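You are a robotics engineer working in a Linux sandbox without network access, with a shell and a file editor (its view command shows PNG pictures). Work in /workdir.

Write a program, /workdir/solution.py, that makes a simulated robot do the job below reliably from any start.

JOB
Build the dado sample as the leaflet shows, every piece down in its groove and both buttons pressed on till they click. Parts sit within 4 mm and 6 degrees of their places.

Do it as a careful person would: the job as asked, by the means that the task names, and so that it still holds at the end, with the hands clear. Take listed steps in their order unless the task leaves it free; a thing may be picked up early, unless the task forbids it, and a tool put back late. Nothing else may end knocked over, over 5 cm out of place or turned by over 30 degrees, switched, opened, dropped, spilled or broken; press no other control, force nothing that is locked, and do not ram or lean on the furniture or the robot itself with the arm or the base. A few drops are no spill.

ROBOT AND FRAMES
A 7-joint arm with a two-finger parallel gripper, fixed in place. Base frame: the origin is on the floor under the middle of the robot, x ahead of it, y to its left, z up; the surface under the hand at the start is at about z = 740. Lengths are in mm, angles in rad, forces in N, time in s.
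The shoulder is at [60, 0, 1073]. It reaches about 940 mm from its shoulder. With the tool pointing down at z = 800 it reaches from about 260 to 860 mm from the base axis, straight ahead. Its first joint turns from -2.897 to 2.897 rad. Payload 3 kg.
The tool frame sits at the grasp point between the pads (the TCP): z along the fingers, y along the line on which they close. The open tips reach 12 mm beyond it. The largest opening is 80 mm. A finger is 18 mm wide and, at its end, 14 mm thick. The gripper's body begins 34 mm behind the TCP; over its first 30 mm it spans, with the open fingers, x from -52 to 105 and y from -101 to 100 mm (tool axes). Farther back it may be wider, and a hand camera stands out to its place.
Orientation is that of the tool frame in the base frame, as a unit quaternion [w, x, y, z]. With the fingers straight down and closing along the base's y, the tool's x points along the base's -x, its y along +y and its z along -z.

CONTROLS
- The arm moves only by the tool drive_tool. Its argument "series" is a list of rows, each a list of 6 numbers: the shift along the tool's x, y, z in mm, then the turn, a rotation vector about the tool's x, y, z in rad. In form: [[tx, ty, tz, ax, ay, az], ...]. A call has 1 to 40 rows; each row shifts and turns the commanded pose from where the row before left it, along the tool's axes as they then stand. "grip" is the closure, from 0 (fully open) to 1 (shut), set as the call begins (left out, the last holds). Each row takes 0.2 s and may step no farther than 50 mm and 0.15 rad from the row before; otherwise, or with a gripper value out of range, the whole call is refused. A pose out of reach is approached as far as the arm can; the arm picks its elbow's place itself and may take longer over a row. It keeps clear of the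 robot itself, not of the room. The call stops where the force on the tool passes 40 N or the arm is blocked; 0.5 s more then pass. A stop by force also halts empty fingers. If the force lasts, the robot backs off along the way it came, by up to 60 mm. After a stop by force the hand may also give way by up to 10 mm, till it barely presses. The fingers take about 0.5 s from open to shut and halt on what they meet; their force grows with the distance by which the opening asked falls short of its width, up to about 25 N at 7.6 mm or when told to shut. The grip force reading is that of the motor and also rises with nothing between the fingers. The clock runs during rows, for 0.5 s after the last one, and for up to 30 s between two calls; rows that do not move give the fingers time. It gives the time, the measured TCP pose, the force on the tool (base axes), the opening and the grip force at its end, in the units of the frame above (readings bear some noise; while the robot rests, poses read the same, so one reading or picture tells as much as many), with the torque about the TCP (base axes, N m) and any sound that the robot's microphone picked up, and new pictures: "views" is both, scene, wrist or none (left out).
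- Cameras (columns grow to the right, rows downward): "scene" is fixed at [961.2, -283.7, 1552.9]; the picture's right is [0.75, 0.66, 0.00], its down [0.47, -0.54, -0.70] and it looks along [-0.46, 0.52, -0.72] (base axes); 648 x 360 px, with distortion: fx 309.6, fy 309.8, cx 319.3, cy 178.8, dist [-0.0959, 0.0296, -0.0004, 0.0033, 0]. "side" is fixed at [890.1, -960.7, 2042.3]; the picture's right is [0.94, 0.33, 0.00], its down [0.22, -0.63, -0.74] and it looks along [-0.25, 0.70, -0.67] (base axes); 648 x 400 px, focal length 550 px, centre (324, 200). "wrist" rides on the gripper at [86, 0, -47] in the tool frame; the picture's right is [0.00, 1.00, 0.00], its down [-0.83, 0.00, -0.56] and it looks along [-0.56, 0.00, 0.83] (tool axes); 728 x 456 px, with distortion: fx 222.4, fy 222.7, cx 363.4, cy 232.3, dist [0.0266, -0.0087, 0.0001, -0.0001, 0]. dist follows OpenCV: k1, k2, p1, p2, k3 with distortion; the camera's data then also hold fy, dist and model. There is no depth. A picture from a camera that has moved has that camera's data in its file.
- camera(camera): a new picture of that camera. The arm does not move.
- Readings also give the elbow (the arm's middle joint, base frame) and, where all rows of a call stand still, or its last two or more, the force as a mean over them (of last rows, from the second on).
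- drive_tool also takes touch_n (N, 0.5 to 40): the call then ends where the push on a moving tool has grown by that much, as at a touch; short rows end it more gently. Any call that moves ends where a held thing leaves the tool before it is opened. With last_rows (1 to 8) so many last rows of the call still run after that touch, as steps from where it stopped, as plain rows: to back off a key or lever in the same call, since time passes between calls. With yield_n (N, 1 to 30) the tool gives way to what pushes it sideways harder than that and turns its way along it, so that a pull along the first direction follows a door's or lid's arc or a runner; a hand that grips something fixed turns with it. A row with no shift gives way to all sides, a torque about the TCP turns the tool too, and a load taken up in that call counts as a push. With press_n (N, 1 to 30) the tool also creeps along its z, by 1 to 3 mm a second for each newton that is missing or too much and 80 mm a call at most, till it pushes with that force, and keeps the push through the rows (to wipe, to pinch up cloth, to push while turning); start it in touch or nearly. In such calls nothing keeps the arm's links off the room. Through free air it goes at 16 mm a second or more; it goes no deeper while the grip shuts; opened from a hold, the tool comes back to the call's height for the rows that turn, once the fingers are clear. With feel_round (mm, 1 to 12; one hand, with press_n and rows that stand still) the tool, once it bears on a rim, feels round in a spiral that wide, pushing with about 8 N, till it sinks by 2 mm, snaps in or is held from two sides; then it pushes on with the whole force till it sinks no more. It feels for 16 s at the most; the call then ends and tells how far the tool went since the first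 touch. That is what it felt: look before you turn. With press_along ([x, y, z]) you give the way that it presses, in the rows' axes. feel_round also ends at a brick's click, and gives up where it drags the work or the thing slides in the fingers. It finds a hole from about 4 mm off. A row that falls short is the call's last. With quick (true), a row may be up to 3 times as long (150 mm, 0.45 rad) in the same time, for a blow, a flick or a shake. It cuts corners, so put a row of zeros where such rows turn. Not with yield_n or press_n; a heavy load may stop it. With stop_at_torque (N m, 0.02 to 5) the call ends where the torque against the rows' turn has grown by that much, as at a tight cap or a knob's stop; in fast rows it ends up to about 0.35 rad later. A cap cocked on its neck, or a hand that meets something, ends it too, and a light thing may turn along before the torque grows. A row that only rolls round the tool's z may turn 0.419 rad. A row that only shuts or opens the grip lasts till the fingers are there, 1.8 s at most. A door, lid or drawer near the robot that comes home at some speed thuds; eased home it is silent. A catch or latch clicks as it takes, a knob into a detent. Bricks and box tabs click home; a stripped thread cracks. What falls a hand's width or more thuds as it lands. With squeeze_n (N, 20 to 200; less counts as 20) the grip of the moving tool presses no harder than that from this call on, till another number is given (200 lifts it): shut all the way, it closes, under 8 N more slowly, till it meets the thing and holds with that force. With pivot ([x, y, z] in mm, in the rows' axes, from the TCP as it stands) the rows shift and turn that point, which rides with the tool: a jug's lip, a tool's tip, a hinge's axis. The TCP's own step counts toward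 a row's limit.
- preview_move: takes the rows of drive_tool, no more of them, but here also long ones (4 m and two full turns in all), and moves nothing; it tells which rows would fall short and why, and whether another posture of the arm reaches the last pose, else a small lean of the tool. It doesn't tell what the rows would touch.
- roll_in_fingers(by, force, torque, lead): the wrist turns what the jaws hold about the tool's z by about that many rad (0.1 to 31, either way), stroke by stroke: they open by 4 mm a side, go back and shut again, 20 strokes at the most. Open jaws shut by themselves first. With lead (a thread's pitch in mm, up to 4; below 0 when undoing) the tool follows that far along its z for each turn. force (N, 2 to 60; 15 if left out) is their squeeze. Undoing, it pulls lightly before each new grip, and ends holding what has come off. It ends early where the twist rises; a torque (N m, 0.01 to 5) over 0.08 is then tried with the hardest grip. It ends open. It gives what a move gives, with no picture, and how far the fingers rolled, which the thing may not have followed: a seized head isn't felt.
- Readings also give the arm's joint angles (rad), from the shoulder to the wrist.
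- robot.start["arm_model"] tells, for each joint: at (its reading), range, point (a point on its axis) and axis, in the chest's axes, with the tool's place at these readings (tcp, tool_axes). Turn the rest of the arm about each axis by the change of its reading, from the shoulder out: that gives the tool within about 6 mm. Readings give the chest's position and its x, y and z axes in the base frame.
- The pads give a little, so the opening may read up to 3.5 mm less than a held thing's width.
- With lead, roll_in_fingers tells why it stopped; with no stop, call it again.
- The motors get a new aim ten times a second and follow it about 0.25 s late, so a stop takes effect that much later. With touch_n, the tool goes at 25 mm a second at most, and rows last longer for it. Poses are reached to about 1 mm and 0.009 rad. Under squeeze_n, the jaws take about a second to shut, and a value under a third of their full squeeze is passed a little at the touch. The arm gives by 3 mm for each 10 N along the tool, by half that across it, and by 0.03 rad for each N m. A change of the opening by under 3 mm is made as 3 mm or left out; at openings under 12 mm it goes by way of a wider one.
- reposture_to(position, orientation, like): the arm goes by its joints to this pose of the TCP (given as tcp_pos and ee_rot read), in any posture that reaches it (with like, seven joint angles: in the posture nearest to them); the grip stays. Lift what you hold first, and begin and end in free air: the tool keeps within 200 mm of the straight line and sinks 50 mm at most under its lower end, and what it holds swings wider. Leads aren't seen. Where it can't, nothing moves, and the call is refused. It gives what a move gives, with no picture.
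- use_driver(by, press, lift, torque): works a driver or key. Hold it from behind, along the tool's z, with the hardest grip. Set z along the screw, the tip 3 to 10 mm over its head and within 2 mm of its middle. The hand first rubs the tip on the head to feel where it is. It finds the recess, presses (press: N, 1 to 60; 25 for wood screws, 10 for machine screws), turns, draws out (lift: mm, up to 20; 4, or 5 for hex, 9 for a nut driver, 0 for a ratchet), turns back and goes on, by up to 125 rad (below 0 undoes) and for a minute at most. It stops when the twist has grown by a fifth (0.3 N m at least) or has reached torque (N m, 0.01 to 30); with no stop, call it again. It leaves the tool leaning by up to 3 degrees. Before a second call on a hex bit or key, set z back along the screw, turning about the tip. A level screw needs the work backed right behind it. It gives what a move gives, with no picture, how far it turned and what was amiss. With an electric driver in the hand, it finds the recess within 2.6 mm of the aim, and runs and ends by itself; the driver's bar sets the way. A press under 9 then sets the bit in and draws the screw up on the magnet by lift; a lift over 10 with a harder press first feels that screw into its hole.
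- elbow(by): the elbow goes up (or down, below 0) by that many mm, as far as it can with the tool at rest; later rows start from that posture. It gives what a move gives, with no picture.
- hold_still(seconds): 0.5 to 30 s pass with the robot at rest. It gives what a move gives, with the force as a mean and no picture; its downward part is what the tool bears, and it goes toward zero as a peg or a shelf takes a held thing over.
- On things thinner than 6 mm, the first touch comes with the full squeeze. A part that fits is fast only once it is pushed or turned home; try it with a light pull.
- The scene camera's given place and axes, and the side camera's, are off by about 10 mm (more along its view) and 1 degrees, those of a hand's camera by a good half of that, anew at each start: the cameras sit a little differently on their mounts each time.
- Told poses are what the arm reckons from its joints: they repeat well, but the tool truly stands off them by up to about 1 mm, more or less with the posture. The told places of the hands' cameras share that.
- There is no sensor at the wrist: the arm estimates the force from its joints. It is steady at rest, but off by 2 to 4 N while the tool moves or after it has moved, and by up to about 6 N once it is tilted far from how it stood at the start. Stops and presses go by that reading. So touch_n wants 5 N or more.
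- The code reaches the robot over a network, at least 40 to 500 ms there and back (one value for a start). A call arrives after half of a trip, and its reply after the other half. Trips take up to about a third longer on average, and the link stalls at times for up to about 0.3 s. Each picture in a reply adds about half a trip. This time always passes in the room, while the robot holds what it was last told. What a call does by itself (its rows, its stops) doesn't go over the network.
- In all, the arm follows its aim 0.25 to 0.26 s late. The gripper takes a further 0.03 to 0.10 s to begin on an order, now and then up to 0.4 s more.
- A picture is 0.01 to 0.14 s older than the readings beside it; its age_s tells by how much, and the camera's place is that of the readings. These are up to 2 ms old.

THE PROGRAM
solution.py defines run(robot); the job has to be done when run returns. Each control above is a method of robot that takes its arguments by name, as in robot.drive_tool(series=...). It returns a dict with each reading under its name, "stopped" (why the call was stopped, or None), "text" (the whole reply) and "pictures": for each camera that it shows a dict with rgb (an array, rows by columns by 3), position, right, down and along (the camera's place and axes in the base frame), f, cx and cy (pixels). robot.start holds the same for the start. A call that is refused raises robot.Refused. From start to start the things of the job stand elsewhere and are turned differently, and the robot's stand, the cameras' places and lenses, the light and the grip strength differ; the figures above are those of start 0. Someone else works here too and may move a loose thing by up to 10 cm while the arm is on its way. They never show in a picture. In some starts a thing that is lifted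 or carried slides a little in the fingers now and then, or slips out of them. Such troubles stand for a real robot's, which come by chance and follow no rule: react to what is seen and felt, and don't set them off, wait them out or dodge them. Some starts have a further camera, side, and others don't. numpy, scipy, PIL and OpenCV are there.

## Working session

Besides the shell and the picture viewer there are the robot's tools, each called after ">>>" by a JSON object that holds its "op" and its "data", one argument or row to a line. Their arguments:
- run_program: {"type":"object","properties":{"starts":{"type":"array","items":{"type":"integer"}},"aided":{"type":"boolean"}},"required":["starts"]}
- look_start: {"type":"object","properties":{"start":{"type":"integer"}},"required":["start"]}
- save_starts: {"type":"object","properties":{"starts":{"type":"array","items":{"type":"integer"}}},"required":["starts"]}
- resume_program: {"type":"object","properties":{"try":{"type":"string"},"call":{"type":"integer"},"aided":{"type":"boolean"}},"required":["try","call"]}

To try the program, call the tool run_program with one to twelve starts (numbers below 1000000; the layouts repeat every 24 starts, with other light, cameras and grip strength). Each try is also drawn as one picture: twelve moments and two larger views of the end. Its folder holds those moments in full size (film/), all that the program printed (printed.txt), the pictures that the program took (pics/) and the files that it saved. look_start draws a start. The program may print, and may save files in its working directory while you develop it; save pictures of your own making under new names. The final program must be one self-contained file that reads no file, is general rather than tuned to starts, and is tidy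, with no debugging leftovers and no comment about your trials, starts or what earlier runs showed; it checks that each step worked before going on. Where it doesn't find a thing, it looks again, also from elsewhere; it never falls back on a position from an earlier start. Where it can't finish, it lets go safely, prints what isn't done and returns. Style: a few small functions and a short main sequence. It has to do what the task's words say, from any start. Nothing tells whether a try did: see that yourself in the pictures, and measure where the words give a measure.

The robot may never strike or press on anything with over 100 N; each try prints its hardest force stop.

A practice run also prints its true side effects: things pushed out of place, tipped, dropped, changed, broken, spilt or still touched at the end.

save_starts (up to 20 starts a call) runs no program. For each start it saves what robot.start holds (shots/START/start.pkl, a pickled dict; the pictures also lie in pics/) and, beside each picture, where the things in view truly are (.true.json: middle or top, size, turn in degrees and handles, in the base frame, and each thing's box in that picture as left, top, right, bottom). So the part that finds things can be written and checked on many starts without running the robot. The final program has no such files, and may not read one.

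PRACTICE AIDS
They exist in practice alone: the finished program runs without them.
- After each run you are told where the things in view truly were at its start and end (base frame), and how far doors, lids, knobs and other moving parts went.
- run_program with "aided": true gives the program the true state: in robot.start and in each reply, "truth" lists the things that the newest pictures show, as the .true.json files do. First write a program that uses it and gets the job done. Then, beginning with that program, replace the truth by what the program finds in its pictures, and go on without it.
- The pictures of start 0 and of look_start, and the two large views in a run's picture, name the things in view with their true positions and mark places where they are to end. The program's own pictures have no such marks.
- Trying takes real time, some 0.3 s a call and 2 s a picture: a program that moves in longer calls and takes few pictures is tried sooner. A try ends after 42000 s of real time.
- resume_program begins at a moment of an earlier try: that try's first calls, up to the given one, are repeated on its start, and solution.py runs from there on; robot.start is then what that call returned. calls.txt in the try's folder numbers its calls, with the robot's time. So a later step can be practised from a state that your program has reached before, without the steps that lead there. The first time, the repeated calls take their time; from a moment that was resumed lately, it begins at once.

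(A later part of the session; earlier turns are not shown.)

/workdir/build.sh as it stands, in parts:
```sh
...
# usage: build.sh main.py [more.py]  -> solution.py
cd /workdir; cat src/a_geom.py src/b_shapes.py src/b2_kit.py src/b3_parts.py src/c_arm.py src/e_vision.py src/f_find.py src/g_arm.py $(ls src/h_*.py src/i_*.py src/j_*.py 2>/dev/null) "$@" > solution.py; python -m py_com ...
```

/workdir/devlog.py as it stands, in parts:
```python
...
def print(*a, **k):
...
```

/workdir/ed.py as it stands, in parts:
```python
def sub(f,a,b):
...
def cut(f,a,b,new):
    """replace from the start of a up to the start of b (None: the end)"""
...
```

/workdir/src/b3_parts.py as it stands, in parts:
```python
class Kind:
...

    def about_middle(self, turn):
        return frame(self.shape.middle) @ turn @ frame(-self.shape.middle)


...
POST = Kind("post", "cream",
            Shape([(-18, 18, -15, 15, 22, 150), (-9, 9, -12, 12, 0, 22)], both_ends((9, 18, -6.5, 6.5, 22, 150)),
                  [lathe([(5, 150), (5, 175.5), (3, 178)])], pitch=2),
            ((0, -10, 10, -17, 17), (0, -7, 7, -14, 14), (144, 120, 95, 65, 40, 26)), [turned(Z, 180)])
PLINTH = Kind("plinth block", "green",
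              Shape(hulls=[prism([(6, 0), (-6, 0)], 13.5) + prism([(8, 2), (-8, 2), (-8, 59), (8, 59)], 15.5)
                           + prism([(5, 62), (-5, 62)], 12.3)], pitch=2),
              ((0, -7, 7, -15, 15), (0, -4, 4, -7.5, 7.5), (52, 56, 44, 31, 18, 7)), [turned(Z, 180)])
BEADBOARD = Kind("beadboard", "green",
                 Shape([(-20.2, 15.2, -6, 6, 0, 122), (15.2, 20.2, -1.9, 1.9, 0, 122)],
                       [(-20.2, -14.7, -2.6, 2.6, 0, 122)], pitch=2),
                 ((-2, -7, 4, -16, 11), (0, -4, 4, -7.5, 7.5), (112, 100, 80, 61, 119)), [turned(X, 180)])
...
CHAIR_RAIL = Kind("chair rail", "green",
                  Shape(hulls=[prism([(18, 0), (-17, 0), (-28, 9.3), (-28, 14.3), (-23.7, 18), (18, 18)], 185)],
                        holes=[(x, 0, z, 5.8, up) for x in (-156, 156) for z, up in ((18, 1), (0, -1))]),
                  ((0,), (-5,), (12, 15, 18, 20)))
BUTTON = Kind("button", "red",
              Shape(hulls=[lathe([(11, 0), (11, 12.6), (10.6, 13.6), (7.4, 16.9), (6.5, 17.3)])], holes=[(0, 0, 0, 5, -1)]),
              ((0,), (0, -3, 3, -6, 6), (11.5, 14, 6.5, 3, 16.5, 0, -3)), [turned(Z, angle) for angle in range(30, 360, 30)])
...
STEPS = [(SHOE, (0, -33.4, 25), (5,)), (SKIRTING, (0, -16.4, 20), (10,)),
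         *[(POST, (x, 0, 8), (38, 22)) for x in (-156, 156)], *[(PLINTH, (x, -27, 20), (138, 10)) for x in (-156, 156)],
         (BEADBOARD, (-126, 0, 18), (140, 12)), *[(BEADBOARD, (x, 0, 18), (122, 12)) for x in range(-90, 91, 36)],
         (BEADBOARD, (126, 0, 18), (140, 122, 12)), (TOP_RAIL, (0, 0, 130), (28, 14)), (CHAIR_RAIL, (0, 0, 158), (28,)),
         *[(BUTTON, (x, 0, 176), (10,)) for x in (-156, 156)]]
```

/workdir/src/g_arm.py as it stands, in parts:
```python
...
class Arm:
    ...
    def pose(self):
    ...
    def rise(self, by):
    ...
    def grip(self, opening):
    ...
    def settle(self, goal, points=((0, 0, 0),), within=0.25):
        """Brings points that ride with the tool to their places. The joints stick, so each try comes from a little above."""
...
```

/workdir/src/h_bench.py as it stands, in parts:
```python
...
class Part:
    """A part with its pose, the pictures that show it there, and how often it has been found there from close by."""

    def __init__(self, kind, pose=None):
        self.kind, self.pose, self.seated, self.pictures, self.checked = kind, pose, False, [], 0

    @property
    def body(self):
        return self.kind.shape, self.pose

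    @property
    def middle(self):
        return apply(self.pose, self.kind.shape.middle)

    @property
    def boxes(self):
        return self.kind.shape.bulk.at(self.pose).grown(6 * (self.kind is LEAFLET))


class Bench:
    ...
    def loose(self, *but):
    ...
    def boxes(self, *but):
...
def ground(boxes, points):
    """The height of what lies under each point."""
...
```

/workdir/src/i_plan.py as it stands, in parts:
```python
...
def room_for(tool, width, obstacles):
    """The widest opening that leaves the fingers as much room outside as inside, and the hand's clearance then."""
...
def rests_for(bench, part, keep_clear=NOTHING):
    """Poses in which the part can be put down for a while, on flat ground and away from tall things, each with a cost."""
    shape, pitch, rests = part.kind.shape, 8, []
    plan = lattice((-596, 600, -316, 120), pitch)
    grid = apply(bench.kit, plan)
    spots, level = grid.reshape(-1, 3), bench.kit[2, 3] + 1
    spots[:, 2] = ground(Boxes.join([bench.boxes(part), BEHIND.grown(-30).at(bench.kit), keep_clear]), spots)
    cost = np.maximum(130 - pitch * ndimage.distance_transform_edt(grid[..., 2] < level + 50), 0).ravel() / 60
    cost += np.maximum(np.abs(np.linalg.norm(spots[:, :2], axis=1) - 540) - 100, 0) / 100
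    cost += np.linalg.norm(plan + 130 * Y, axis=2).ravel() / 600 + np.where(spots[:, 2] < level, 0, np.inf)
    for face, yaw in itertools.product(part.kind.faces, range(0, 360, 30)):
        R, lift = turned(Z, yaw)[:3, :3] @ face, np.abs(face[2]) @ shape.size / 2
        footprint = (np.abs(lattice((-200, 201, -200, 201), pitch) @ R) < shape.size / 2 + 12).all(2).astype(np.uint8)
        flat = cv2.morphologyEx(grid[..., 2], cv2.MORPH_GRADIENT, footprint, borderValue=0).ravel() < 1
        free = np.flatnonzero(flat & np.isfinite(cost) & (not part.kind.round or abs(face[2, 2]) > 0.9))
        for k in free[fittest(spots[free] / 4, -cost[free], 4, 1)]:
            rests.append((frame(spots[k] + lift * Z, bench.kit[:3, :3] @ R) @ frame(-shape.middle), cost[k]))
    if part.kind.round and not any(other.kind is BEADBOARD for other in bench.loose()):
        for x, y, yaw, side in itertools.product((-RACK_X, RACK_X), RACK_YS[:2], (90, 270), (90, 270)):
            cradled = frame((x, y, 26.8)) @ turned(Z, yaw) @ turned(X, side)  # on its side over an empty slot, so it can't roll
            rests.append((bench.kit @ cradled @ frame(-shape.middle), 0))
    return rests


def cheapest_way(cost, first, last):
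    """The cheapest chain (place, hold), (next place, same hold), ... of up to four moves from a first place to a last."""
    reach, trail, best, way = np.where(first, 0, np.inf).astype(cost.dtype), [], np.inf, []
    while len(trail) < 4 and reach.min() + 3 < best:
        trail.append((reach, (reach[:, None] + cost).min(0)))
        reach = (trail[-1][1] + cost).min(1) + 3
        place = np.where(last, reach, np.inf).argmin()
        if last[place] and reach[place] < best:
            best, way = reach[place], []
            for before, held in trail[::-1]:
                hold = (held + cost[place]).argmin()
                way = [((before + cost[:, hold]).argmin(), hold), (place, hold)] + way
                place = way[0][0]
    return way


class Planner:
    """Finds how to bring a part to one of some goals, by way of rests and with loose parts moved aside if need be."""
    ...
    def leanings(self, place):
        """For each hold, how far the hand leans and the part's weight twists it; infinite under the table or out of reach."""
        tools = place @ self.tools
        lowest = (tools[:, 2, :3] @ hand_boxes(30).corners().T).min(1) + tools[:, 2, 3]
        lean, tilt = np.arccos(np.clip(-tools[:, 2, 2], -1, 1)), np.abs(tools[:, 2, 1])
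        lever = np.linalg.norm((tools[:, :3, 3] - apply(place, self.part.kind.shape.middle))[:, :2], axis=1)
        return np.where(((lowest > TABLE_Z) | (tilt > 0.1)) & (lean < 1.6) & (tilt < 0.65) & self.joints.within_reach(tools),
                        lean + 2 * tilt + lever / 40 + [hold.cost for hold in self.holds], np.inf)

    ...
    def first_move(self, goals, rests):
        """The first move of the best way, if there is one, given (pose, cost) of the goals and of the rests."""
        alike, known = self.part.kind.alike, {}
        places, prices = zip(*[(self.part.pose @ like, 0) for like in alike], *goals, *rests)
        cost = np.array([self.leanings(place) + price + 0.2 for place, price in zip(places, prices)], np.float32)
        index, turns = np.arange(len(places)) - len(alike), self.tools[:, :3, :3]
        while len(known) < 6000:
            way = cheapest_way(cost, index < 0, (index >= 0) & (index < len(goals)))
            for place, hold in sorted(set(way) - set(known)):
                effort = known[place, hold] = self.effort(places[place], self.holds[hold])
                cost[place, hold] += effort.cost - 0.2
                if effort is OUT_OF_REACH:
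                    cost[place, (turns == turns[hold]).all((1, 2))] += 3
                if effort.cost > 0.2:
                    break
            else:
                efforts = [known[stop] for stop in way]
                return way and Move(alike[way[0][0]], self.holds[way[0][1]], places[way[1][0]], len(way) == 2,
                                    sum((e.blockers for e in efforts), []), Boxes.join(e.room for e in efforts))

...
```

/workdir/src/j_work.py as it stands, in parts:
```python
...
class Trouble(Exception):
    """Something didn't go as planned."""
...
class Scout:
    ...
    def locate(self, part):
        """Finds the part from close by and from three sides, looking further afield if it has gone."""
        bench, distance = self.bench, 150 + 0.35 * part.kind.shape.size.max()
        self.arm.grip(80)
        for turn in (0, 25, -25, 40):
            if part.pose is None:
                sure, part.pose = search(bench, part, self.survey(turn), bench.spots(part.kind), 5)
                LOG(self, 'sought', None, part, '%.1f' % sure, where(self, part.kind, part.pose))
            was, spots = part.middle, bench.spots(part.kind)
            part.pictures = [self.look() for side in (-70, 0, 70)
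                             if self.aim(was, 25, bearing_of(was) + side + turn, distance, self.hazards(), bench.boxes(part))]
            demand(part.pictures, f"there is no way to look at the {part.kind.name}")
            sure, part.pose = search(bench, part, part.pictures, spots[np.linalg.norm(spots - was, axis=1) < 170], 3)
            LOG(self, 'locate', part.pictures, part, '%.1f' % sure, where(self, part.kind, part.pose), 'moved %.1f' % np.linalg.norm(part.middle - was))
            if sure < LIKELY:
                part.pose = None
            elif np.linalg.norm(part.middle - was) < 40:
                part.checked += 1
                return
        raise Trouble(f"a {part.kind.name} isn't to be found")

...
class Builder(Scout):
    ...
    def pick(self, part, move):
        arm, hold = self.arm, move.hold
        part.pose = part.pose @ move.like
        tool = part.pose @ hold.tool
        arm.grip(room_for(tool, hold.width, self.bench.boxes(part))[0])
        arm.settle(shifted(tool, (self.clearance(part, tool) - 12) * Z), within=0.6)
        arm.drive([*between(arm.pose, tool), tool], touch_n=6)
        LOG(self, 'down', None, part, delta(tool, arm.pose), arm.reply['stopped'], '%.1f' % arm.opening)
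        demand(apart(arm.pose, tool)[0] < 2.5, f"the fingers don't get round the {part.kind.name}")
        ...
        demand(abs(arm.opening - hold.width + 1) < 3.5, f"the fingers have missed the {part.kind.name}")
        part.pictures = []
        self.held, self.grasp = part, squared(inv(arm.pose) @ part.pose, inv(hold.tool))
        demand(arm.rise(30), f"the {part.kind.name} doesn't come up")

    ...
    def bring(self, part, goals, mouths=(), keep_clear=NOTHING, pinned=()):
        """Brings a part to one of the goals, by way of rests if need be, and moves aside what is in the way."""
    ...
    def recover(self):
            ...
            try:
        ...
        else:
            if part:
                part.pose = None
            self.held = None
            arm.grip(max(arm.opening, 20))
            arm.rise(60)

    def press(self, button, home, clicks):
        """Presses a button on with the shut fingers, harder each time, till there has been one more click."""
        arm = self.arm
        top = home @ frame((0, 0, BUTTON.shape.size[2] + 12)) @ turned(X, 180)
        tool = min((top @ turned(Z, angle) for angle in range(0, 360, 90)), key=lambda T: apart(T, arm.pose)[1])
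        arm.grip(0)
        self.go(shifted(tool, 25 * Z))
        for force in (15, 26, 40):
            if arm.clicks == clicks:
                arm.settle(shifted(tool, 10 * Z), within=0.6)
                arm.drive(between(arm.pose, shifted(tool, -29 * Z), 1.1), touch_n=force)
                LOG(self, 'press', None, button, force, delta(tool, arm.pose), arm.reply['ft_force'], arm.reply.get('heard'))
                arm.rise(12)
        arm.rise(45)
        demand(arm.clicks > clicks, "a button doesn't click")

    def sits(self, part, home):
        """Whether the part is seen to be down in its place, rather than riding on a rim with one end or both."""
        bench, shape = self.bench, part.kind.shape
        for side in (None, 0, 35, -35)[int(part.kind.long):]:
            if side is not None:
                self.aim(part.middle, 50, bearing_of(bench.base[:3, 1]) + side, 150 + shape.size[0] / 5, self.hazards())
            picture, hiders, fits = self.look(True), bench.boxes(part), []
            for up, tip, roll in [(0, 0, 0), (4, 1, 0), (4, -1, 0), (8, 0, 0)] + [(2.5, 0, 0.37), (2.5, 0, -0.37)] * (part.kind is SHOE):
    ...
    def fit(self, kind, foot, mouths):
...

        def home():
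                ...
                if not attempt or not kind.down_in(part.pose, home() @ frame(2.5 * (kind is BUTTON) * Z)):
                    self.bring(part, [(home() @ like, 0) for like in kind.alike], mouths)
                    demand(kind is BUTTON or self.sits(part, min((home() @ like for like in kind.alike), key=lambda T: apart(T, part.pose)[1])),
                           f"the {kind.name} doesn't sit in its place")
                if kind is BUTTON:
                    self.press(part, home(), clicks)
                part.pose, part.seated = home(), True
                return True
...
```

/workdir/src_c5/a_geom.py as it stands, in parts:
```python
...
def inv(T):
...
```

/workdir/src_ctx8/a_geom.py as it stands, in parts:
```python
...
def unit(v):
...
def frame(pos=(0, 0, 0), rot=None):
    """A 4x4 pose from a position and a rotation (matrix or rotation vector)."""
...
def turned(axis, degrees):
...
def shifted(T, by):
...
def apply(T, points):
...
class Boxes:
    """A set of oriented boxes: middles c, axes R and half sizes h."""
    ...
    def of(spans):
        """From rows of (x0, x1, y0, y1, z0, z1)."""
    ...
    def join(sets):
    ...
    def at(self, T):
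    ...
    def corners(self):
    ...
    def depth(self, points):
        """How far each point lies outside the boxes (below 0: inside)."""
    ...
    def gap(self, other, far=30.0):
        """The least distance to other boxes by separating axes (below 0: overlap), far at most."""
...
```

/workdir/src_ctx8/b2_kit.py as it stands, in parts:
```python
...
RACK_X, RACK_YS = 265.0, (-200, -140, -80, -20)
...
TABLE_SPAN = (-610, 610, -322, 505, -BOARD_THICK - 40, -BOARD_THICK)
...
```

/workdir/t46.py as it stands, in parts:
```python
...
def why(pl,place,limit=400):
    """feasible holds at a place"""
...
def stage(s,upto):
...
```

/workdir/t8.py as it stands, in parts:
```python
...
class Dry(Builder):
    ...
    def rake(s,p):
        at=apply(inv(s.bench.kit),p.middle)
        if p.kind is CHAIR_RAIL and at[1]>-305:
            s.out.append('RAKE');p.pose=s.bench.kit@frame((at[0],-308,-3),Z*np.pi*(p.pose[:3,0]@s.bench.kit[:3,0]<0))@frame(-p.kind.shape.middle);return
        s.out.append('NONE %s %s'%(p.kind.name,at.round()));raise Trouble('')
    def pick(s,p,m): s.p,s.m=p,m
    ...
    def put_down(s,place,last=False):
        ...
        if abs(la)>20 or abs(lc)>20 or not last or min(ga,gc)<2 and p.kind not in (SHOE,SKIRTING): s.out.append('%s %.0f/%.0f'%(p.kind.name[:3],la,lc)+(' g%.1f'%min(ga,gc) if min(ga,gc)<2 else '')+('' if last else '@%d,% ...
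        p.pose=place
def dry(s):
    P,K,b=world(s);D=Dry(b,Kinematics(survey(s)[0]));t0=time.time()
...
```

```bash
cd /workdir; export OMP_NUM_THREADS=1
cat > t48.py <<'E'
# random drops: can the planner get the part home?
from t46 import *
from scipy.optimize import linprog
def dropped(b,p,rng,centre):
    sh=p.kind.shape;obs=b.boxes(p)
    for _ in range(200):
        faces=p.kind.faces
        if p.kind in (BEADBOARD,POST,PLINTH): faces=[f for f in faces if abs(f[2,1])>.9 or p.kind is POST and abs(f[2,0])>.9]
        R=turned(Z,rng.uniform(0,360))[:3,:3]@faces[rng.integers(len(faces))]
        c=centre*(1,1,0)+rng.normal(0,45,3)*(1,1,0)
        if apply(inv(b.kit),c)[1]<-300: continue
        pts=(np.array(list(itertools.product(*[np.linspace(-.5,.5,int(s/4)+2)*s for s in sh.size]))))@R.T
        pts=pts[pts[:,2]<pts[:,2].min()+.1];h=ground(obs,pts+c)
        if h.max()>790: continue
        r=linprog([1,0,0],A_ub=-np.c_[np.ones(len(h)),pts[:,:2]],b_ub=-h,bounds=[(None,None),(-.6,.6),(-.6,.6)])
        n=unit(np.r_[-r.x[1:],1]);tilt=frame(rot=np.cross(Z,n))[:3,:3]
        T=frame(c+Z*r.x[0]-n*pts[0,2],tilt@R)@frame(-sh.middle)
        if n[2]>.87 and sh.bulk.at(T).gap(obs)>-1.5: return T
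if __name__=='__main__':
  for seed in range(int(sys.argv[1]),int(sys.argv[2])):
    rng=np.random.default_rng(seed);s=int(rng.integers(24));n=int(rng.choice([0,1,2,3,4,5,6,7,8,9,10,11,12,13,14,15]))
    K,b,J=stage(s,n);kind,g,mouths=STEPS[n];goal=K@frame(g)
    p=min((p for p in b.loose() if p.kind is kind),key=lambda p:np.linalg.norm(p.middle-goal[:3,3]))
    T=dropped(b,p,rng,p.middle)
    if T is None: continue
    p.pose=T;D=Dry(b,J);t0=time.time();desc='%s %s tilt %.0f r %.0f'%(kind.name[:5],apply(inv(K),p.middle).round(),np.degrees(np.arccos(np.abs(T[2,:3]).max())),np.linalg.norm((p.middle-J.points[1])[:2]))
    try: D.bring(p,[(goal@l,0) for l in kind.alike],mouths)
    except Trouble as e: D.out.append(str(e))
    print(seed,'s%d n%d'%(s,n),desc,'|'.join(D.out),round(time.time()-t0),flush=True)
E
(timeout 550 python t48.py 0 40 > o1.txt 2>&1 & timeout 550 python t48.py 40 80 > o2.txt 2>&1; wait); cat o1.txt o2.txt | cut -c1-170
```

```text
0 s20 n10 beadb [318. -72.  23.] tilt 3 r 620 bea -30/63@27,-147 4
1 s11 n8 beadb [-338. -154.   17.] tilt 25 r 505 NONE beadboard [-338. -154.   17.]| 1
2 s20 n4 plint [-320. -227.   17.] tilt 19 r 541 bea 0/-0@347,-123|pli -19/0@484,-260|pli 45/-45 18
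3 s19 n1 skirt [  12. -122.   14.] tilt 3 r 559 NONE skirting board [  12. -122.   14.]| 0
4 s17 n15 chair [  72. -242.   29.] tilt 14 r 517 RAKE 1
5 s16 n12 beadb [ 242. -151.   24.] tilt 0 r 563 bea -10/80@3,-147 2
6 s10 n8 beadb [-304. -112.   20.] tilt 24 r 622 bea 24/90@-4,-147 3
7 s22 n10 beadb [324. -53.  23.] tilt 3 r 819 NONE beadboard [324. -53.  23.]| 1
8 s17 n5 plint [ 480. -263.   -3.] tilt 0 r 772 bea 0/0@-172,-299|pli 0/90@3,-291|pli -45/-45 19
9 s10 n13 beadb [-280. -143.   24.] tilt 0 r 583 bea 0/90@171,-163 2
10 s18 n15 chair [  16. -243.   23.] tilt 0 r 491 RAKE 1
11 s3 n2 post [-358. -236.   25.] tilt 10 r 492 pos 36/-63 2
12 s14 n4 plint [-324.    6.   29.] tilt 5 r 643 bea 0/0@115,-220|pli 50/-35 9
13 s21 n13 beadb [-307. -156.   19.] tilt 25 r 544 bea -25/80 g2.0@3,-139 2
14 s3 n13 beadb [-281. -151.   24.] tilt 0 r 525 bea 0/90@132,-291 2
15 s22 n11 beadb [ 221. -157.   19.] tilt 18 r 673 bea -17/80@36,-147 2
16 s12 n9 beadb [240.  72.  12.] tilt 14 r 873 NONE beadboard [240.  72.  12.]| 1
17 s17 n13 beadb [-180. -257.   24.] tilt 0 r 453 bea 70/-20@3,-147 4
18 s21 n6 beadb [-364.    9.   28.] tilt 0 r 718 bea 63/-27@-4,-147 2
19 s14 n6 beadb [-303.  -18.   23.] tilt 5 r 616 bea 5/90@-12,-148 2
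20 s21 n4 plint [-309. -295.   -3.] tilt 0 r 413 NONE plinth block [-309. -295.   -3.]| 1
21 s7 n12 beadb [ 322. -148.   19.] tilt 12 r 577 bea -15/63@3,-139 2
22 s18 n5 plint [121. -85.  28.] tilt 16 r 667 bea -0/-0@-372,-299|pli -24/80@-4,-291|pli -45/-45 22
23 s0 n11 beadb [ 178. -201.   30.] tilt 6 r 513 bea -7/80@3,-147 3
24 s9 n5 plint [169. 114.  -4.] tilt 0 r 870 NONE plinth block [169. 114.  -4.]| 1
25 s12 n2 post [-610. -223.    6.] tilt 0 r 605 pos 27/-63@4,-140 2
26 s20 n7 beadb [-257.   12.   24.] tilt 0 r 707 bea -10/80@27,-147 2
27 s0 n11 beadb [ 202. -147.   16.] tilt 15 r 570 bea -15/80@3,-147 2
28 s15 n13 beadb [-291. -207.   24.] tilt 0 r 570 bea -0/90@-4,-147 2
29 s22 n0 shoe  [  17. -261.   29.] tilt 8 r 473  0
30 s2 n3 post [425.  24.  15.] tilt 0 r 811 pos 45/-45 1
31 s13 n14 top r [ -56. -191.   40.] tilt 2 r 448 NONE top rail [ -56. -191.   40.]| 0
32 s21 n2 post [-491.  -47.   10.] tilt 4 r 714 pos 41/-45 1
33 s21 n7 beadb [-303.   -2.   26.] tilt 6 r 692 bea -12/80@3,-291 2
34 s1 n0 shoe  [   4. -119.    9.] tilt 0 r 512 ski 0/0@451,-299 1
35 s2 n5 plint [ 374. -170.    8.] tilt 0 r 628 bea 0/0@-371,-300|pli -10/80@132,-292|pli -35/-35 24
36 s9 n2 post [-403.   -5.   32.] tilt 18 r 704 pos 38/-70@3,-291 2
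37 s3 n11 beadb [256. -89.  24.] tilt 0 r 622 bea 0/90@-3,-139 2
38 s5 n7 beadb [-269.  -67.   24.] tilt 0 r 678 bea 0/-90@3,-291 2
39 s23 n8 beadb [-184.  -99.   16.] tilt 9 r 582 bea -1/80@3,-140 2
40 s13 n11 beadb [ 324. -149.   18.] tilt 11 r 679 bea -21/80@-4,-147 3
41 s15 n15 chair [  58. -271.   23.] tilt 4 r 471 RAKE 1
42 s2 n12 beadb [ 357. -232.    6.] tilt 0 r 573 bea 0/90@132,-292 2
43 s12 n10 beadb [242. -40.  24.] tilt 0 r 780 bea 0/90@4,-292 1
44 s16 n1 skirt [ -27. -127.   27.] tilt 9 r 501 NONE skirting board [ -27. -127.   27.]| 0
45 s22 n9 beadb [296.   2.  26.] tilt 3 r 845 NONE beadboard [296.   2.  26.]| 0
46 s12 n14 top r [  60. -197.   31.] tilt 2 r 549 NONE top rail [  60. -197.   31.]| 0
47 s2 n11 beadb [ 257. -161.   24.] tilt 0 r 562 bea -20/70@-3,-140 3
48 s3 n6 beadb [-298.  -27.   26.] tilt 2 r 645 bea 33/-55@4,-131 2
49 s1 n5 plint [ 328. -178.   17.] tilt 15 r 592 bea 0/0@-412,-131|pli -24/80@-12,-219|pli -35/-35 29
50 s18 n12 beadb [ 168. -190.   19.] tilt 11 r 583 bea -11/90@3,-147 3
51 s9 n15 chair [ -69. -294.    7.] tilt 3 r 403 RAKE 1
52 s23 n9 beadb [252. -13.  24.] tilt 0 r 754 bea 0/0@-404,-132|bea -10/80@3,-292 5
53 s18 n0 shoe  [ -19. -152.    9.] tilt 0 r 577 top 0/0 g1.8@363,-299 2
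54 s7 n3 post [290.  72.  25.] tilt 13 r 775 pos 12/-70@-52,-291 4
55 s23 n13 beadb [-179. -194.   24.] tilt 1 r 488 bea -1/90@3,-140 3
56 s8 n11 beadb [ 281. -100.   24.] tilt 0 r 828 NONE beadboard [ 281. -100.   24.]| 1
57 s1 n10 beadb [303. -33.  23.] tilt 4 r 695 bea 0/0@-316,-67|bea -4/90@3,-227 10
58 s12 n4 plint [-373. -102.   20.] tilt 21 r 597 bea 0/0@-579,-284|pli 1/70@4,-292|pli -35/-35 27
59 s18 n9 beadb [298.  49.  15.] tilt 18 r 854 bea 9/-63@-4,-147 2
60 s4 n5 plint [ 214. -236.   18.] tilt 16 r 616 bea 0/0@-372,-299|bea 0/0@-412,-171|pli 33/-45 22
61 s10 n5 plint [180. 108.  -3.] tilt 0 r 748 NONE plinth block [180. 108.  -3.]| 1
62 s10 n9 beadb [341. -10.  28.] tilt 0 r 686 bea -27/63@-4,-147 2
63 s10 n8 beadb [-307. -104.   23.] tilt 3 r 631 bea -12/80@-4,-147 2
64 s12 n15 chair [   9. -253.    9.] tilt 0 r 477  0
65 s4 n0 shoe  [-79.  -3.  37.] tilt 0 r 728 NONE shoe moulding [-79.  -3.  37.]| 0
66 s22 n14 top r [   8. -260.   32.] tilt 0 r 469 NONE top rail [   8. -260.   32.]| 0
67 s18 n6 beadb [-322.   14.   27.] tilt 3 r 787 bea -7/80@-4,-291 2
68 s11 n7 beadb [-307.  -37.   23.] tilt 5 r 607 bea -20/70@36,-220 2
69 s1 n9 beadb [265.  26.  24.] tilt 11 r 729 bea -30/-20@-475,-244|bea -10/80@-4,-227 7
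70 s15 n6 beadb [-323.   11.   27.] tilt 4 r 784 bea 67/-20@-4,-155 2
71 s22 n4 plint [-403. -188.    8.] tilt 0 r 526 bea 0/-0@244,-299|pli 0/90@-3,-291|pli -35/-35 22
72 s22 n13 beadb [-274. -299.    2.] tilt 7 r 383 bea -23/63@36,-147 2
73 s19 n7 beadb [-266.  -60.   24.] tilt 0 r 651 bea -10/80@-3,-147 2
74 s4 n14 top r [  20. -218.   30.] tilt 2 r 539 NONE top rail [  20. -218.   30.]| 0
75 s15 n3 post [ 472. -114.   15.] tilt 4 r 811 pos -16/70 1
76 s13 n12 beadb [ 247. -150.   24.] tilt 0 r 626 bea 0/90@83,-219 2
77 s1 n12 beadb [ 193. -230.    6.] tilt 0 r 469 bea 0/90@123,-235 2
78 s17 n6 beadb [-379.   13.   28.] tilt 0 r 756 bea 0/90@3,-291 2
79 s2 n14 top r [  37. -185.   29.] tilt 2 r 452 NONE top rail [  37. -185.   29.]| 0
```

```bash
cd /workdir; export OMP_NUM_THREADS=1; python - <<'E'
from ed import *
# rests
sub('i_plan.py','''    cost += np.linalg.norm(plan + 130 * Y''','''    cost += np.maximum(120 + Boxes.of([(*TABLE_SPAN[:4], -200, 200)]).depth(plan.reshape(-1, 3)), 0) / 60
    cost += np.linalg.norm(plan + 130 * Y''')
sub('i_plan.py','on flat ground and away from tall things, each','on flat ground away from edges and tall things, each')
cut('i_plan.py','    if part.kind.round and not any(other.kind is BEADBOARD','\n\ndef cheapest_way','''    return rests


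def next_faces(bench, button):
    """Poses from which a button that is let go drops onto its foot, or first onto its side: over an empty slot, so it can't roll."""
    shape = button.kind.shape
    if button.pose[2, 2] < -0.5:
        rests = [(bench.kit @ frame((x, y, 26.8)) @ turned(Z, yaw) @ turned(X, side) @ frame(-shape.middle), 0)
                 for x, y, yaw, side in itertools.product((-RACK_X, RACK_X), RACK_YS[:2], (90, 270), (90, 270))]
    else:
        rests = [rest for rest in rests_for(bench, button) if rest[0][2, 2] > 0]
    goals = []
    for (rest, cost), tip in itertools.product(rests, (0, 10, -10, 20, -20, 27, -27)):
        tipped = rest @ button.kind.about_middle(turned(X, tip))
        low, level = (apply(T, shape.corners)[:, 2].min() for T in (tipped, rest))
        goals.append((shifted(tipped, (level - low) * Z), cost + abs(tip) / 30))
    return goals
''')
sub('i_plan.py','lean + 2 * tilt + lever / 40','lean * (1 + lean) + 2 * tilt + lever / 40')
sub('i_plan.py','''        while len(known) < 6000:''','''        for (k, like), miss in itertools.product(enumerate(alike), self.part.misses):
            cost[k] += 3 * ((places[k][:3, :3] @ turns * miss[:3, :3]).sum((1, 2)) > 2.9)
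        while len(known) < 6000:''')
sub('h_bench.py','''    """A part with its pose, the pictures that show it there, and how often it has been found there from close by."""''','''    """A part and its pose, the pictures that show it there, how often it was found there, and tool poses that missed it."""''')
sub('h_bench.py','''self.pictures, self.checked = kind, pose, False, [], 0''','''self.pictures, self.checked, self.misses = kind, pose, False, [], 0, []''')
sub('j_work.py','''        arm.grip(room_for(tool, hold.width, self.bench.boxes(part))[0])
        arm.settle(''','''        part.misses.append(tool)
        arm.grip(room_for(tool, hold.width, self.bench.boxes(part))[0])
        arm.settle(''')
sub('j_work.py','''        part.pictures = []
        self.held''','''        part.pictures, part.misses = [], []
        self.held''')
sub('j_work.py','spots[np.linalg.norm(spots - was, axis=1) < 170], 3)','spots[np.linalg.norm((spots - was)[:, :2], axis=1) < 170], 3)')
sub('j_work.py','''                part.checked += 1
''','''                part.pose, part.checked = part.kind.unrolled(part.pose), part.checked + 1
''')
sub('b3_parts.py','''    def about_middle''','''    def unrolled(self, pose):
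        """The same pose, with a round part that lies on its side turned so that its x axis is level."""
        on_side = self.round and abs(pose[2, 2]) < 0.8
        return pose @ turned(Z, on_side * np.degrees(np.arctan2(-pose[2, 0], pose[2, 1])))

    def about_middle''')
cut('j_work.py','''            if part:
                part.pose = None''','''    def press(''','''            self.held = None
            arm.grip(max(arm.opening, 20))
            arm.rise(60)
            if part:
                self.seek_dropped(part)

    def seek_dropped(self, part):
        """Finds where a part has landed, looking first under the hand."""
        part.pose, part.checked = self.arm.pose @ self.grasp, 0
        floor = ground(self.bench.boxes(part), part.middle[None])[0]
        part.pose = shifted(part.pose, (floor - part.boxes.corners()[:, 2].min()) * Z)
        try:
            self.locate(part)
        except Trouble as trouble:
            print("Going on:", trouble)

    def stand_up(self, button):
        """Turns a button that lies on its head or its side onto its foot."""
        for _ in range(5):
            if not button.checked:
                self.locate(button)
            if button.pose[2, 2] > 0.8:
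                return
            self.bring(button, next_faces(self.bench, button))
        raise Trouble("a button won't stand up")

''')
sub('j_work.py','''                    self.bring(part, [(home() @ like, 0)''','''                    if kind is BUTTON:
                        self.stand_up(part)
                    self.bring(part, [(home() @ like, 0)''')
# dry builder
sub('/workdir/t8.py','''        p.pose=place
''','''        p.pose=place;p.checked=0
        if p.kind is BUTTON and not last:
            up=place[:3,2];want=Z*np.round(up[2]) if abs(up[2])>.7 else unit(up*(1,1,0));mid=p.middle
            p.pose=frame(mid,np.cross(up,want)*np.arcsin(np.linalg.norm(np.cross(up,want)))/(np.linalg.norm(np.cross(up,want))+1e-9))@frame(-mid)@place
            p.pose=BUTTON.unrolled(shifted(p.pose,Z*(apply(place,BUTTON.shape.corners)[:,2].min()-apply(p.pose,BUTTON.shape.corners)[:,2].min())))
''')
sub('/workdir/t8.py','''        try: D.bring(''','''        try:
            if kind is BUTTON: D.stand_up(p)
            D.bring(''')
cut('/workdir/t8.py',"        if p.kind is CHAIR_RAIL and at","        s.out.append('NONE","")
E
(timeout 570 python t8.py 11 13 17 6 9 20 0 1 2 3 4 5 > p1.txt 2>&1 & timeout 570 python t8.py 7 8 10 12 14 15 16 18 19 21 22 23 > p2.txt 2>&1; wait); cat p1.txt p2.txt
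```

```text
== 11 pli 0/0@-3,-220|pos 45/-45|pos 35/35|bea 0/0@-403,-84|pli -35/-35|bea 0/0@-315,-76|pli 0/0@4,-140|pli -35/-35|but 27/-36@-264,-200|but 35/-28@4,-156|NONE button [308.  92.  -2.]| 77
== 13 pos -20/-20|bea 0/-0@-404,-91|pli -35/-35|bea 0/-0@-492,-203|pli 27/27@-4,-147|pli -35/-35|NONE chair rail [  12. -277.    4.]||but 45/-18@264,-199|but -20/43@-4,-163 60
== 17 but 20/20@-507,-220|pos 20/20@-460,-203|pos -35/55|bea 0/0@107,-283|pli -35/-35|bea 0/0@-412,-187|pli -35/-35|but 45/-18@264,-199|but -20/43@-4,-163 58
== 6 top 0/0@444,-283|pos 27/-63@4,-155|bea 0/0@412,-203|pli -27/63@-3,-155|pli -35/-35|bea 0/0@-403,-115|pli 0/-0@-3,-155|pli -35/-35|cha 26/20 75
== 9 pli 27/27@-412,-171|bea 0/0@-404,-27|pli -27/63@-4,-147|pli -35/-35|bea -0/-0@-364,-123|pli 55/-35@3,-147|pli -35/-35 52
== 20 bea 0/-0@-452,-203|pli 0/-0@43,-147|pli -35/-35|bea 0/0@-180,-219|pli -35/-35 72
== 0 bea 0/0@387,-203|pli 27/27@-4,-147|pli -35/-35|bea 0/-0@-404,-115|pli 0/0@3,-147|pli -35/-35 75
== 1 but 0/0@-4,-219|bea 0/0@-404,-115|pli -35/-35|bea 0/0@-156,-219|pli -45/-45|NONE chair rail [-168. -297.   -2.]| 65
== 7 bea 0/0@411,-195|pli -35/-35|bea 0/-0@-412,-203|pli 0/0@3,-139|pli -35/-35 71
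== 8 pos -35/-35|bea 0/0@-452,-147|pli -10/-10@-124,-147|pli -35/-35|bea -20/-20@-364,-139|pli -35/-35|bea -0/-0@-404,-203|bea -35/-35@-124,-155|bea 20/20|but -20/-20 80
== 10 pli 0/0@-404,-171|bea 0/0@115,-219|pli 0/0@403,-187|pli 55/-35|bea 0/0@-92,-219|bea 0/-0@315,-43|pli 10/10@403,-187|pli 55/-35|cha 20/10 51
== 12 pos 45/-45|pos -20/-20|bea 0/0@-491,-188|pli 0/0@-3,-140|pli -35/-35|bea 0/0@-403,-76|pli -27/-27@4,-140|pli -35/-35 71
== 14 pli 20/20@-4,-220|pos 55/-35|bea 0/0@-404,-68|pli -35/-35|bea 0/0@-476,-196|pli 0/0@-28,-148|pli -35/-35 60
== 15 pli 0/-0@-372,-203|pos -20/-20|bea 0/-0@147,-283|pli -35/-35|bea -0/-0@-412,-203|bea -0/-0@-348,-179|bea -0/-0@-404,-51|pli 35/35@-4,-147|pli -35/-35 65
== 16 pos -10/-10@-476,-155|pos -27/63|bea 0/0@403,-203|pli 0/0@-4,-147|pli -35/-35|bea -0/0@-404,-115|pli 0/-0@-4,-147|pli -35/-35 82
== 18 bea 0/0@403,-203|pli 0/-0@-4,-147|pli -35/-35|bea -0/0@-452,-203|pli 0/0@-4,-147|pli -35/-35 64
```

```bash
cd /workdir; export OMP_NUM_THREADS=1; cat p1.txt | tail -n +9; tail -n +9 p2.txt; cat > t49.py <<'E'
from t46 import *
K,b,J=stage(11,16)
p=[p for p in b.loose() if p.kind is BUTTON and apply(inv(K),p.middle)[0]>0][0]
pl=Planner(J,b,p,b.loose(p))
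for a in range(0,360,10):
    r=why(pl,p.pose@turned(Z,a))[1]
    if r: print(a,r)
for s in (1,13,5,23,6,10):
    K,b,J=stage(s,15);p=[p for p in b.loose() if p.kind is CHAIR_RAIL][0];T=inv(K)@p.pose
    print(s,apply(T,p.kind.shape.middle).round(),T[:3,0],T[:3,2])
E
python t49.py
```

```text
50 {'hit': 6}
60 {'hit': 20}
70 {'hit': 35, 'reach': 1}
80 {'hit': 39, 'reach': 5}
90 {'reach': 9, 'hit': 39}
100 {'reach': 11, 'hit': 37}
110 {'reach': 14, 'hit': 34}
120 {'reach': 13, 'hit': 31}
130 {'reach': 11, 'hit': 29}
140 {'reach': 4, 'hit': 24}
150 {'hit': 14}
230 {'hit': 6}
240 {'hit': 20}
250 {'hit': 35, 'reach': 1}
260 {'hit': 39, 'reach': 5}
270 {'hit': 39, 'reach': 9}
280 {'reach': 11, 'hit': 37}
290 {'reach': 14, 'hit': 34}
300 {'reach': 13, 'hit': 31}
310 {'reach': 11, 'hit': 29}
320 {'reach': 4, 'hit': 24}
330 {'hit': 14}
1 [-168. -297.   -2.] [-1.   -0.02 -0.  ] [-0.  0.  1.]
13 [  12. -277.    4.] [ 1. -0. -0.] [ 0.   -0.56  0.83]
5 [  -0. -243.    9.] [ 1. -0.  0.] [-0.  0.  1.]
23 [  -0. -243.    9.] [1. 0. 0.] [-0. -0.  1.]
6 [ -85. -279.    7.] [-0.99  0.1   0.02] [-0.   -0.26  0.97]
10 [ -63. -275.    7.] [ 0.99 -0.1  -0.03] [-0.   -0.32  0.95]
```

```bash
cd /workdir; ls; cat build.sh; wc -l src/*
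```

```text
__pycache__
build.sh
cache
cache_old
devlog.py
ed.py
known.py
lib.py
mk0.py
mkres.py
mont.py
o1.txt
o2.txt
old
p1.txt
p2.txt
pics
rec.py
resume.py
runs
sh.py
shots
solution.py
src
src_c5
src_ctx7
src_ctx8
start0
t1.py
t10.py
t11.py
t12.py
t13.py
t14.py
t15.py
t16.py
t17.py
t18.py
t19.py
t2.py
t20.py
t21.py
t3.py
t30.py
t31.py
t32.py
t33.py
t34.py
t35.py
t4.py
t40.py
t41.py
t42.py
t43.py
t44.py
t45.py
t46.py
t47.py
t48.py
t49.py
t5.py
t6.py
t7.out
t7.py
t8.py
t9.py
tab.py
tmain.py
tmain_full.py
tprobe.py
tx.py
ty.py
v
#!/bin/bash
# usage: build.sh main.py [more.py]  -> solution.py
cd /workdir; cat src/a_geom.py src/b_shapes.py src/b2_kit.py src/b3_parts.py src/c_arm.py src/e_vision.py src/f_find.py src/g_arm.py $(ls src/h_*.py src/i_*.py src/j_*.py 2>/dev/null) "$@" > solution.py; python -m py_compile solution.py
  122 src/a_geom.py
   23 src/b2_kit.py
   86 src/b3_parts.py
   88 src/b_shapes.py
   95 src/c_arm.py
  179 src/e_vision.py
   29 src/f_find.py
  121 src/g_arm.py
  328 src/h_bench.py
  150 src/i_plan.py
  436 src/j_work.py
 1657 total
```

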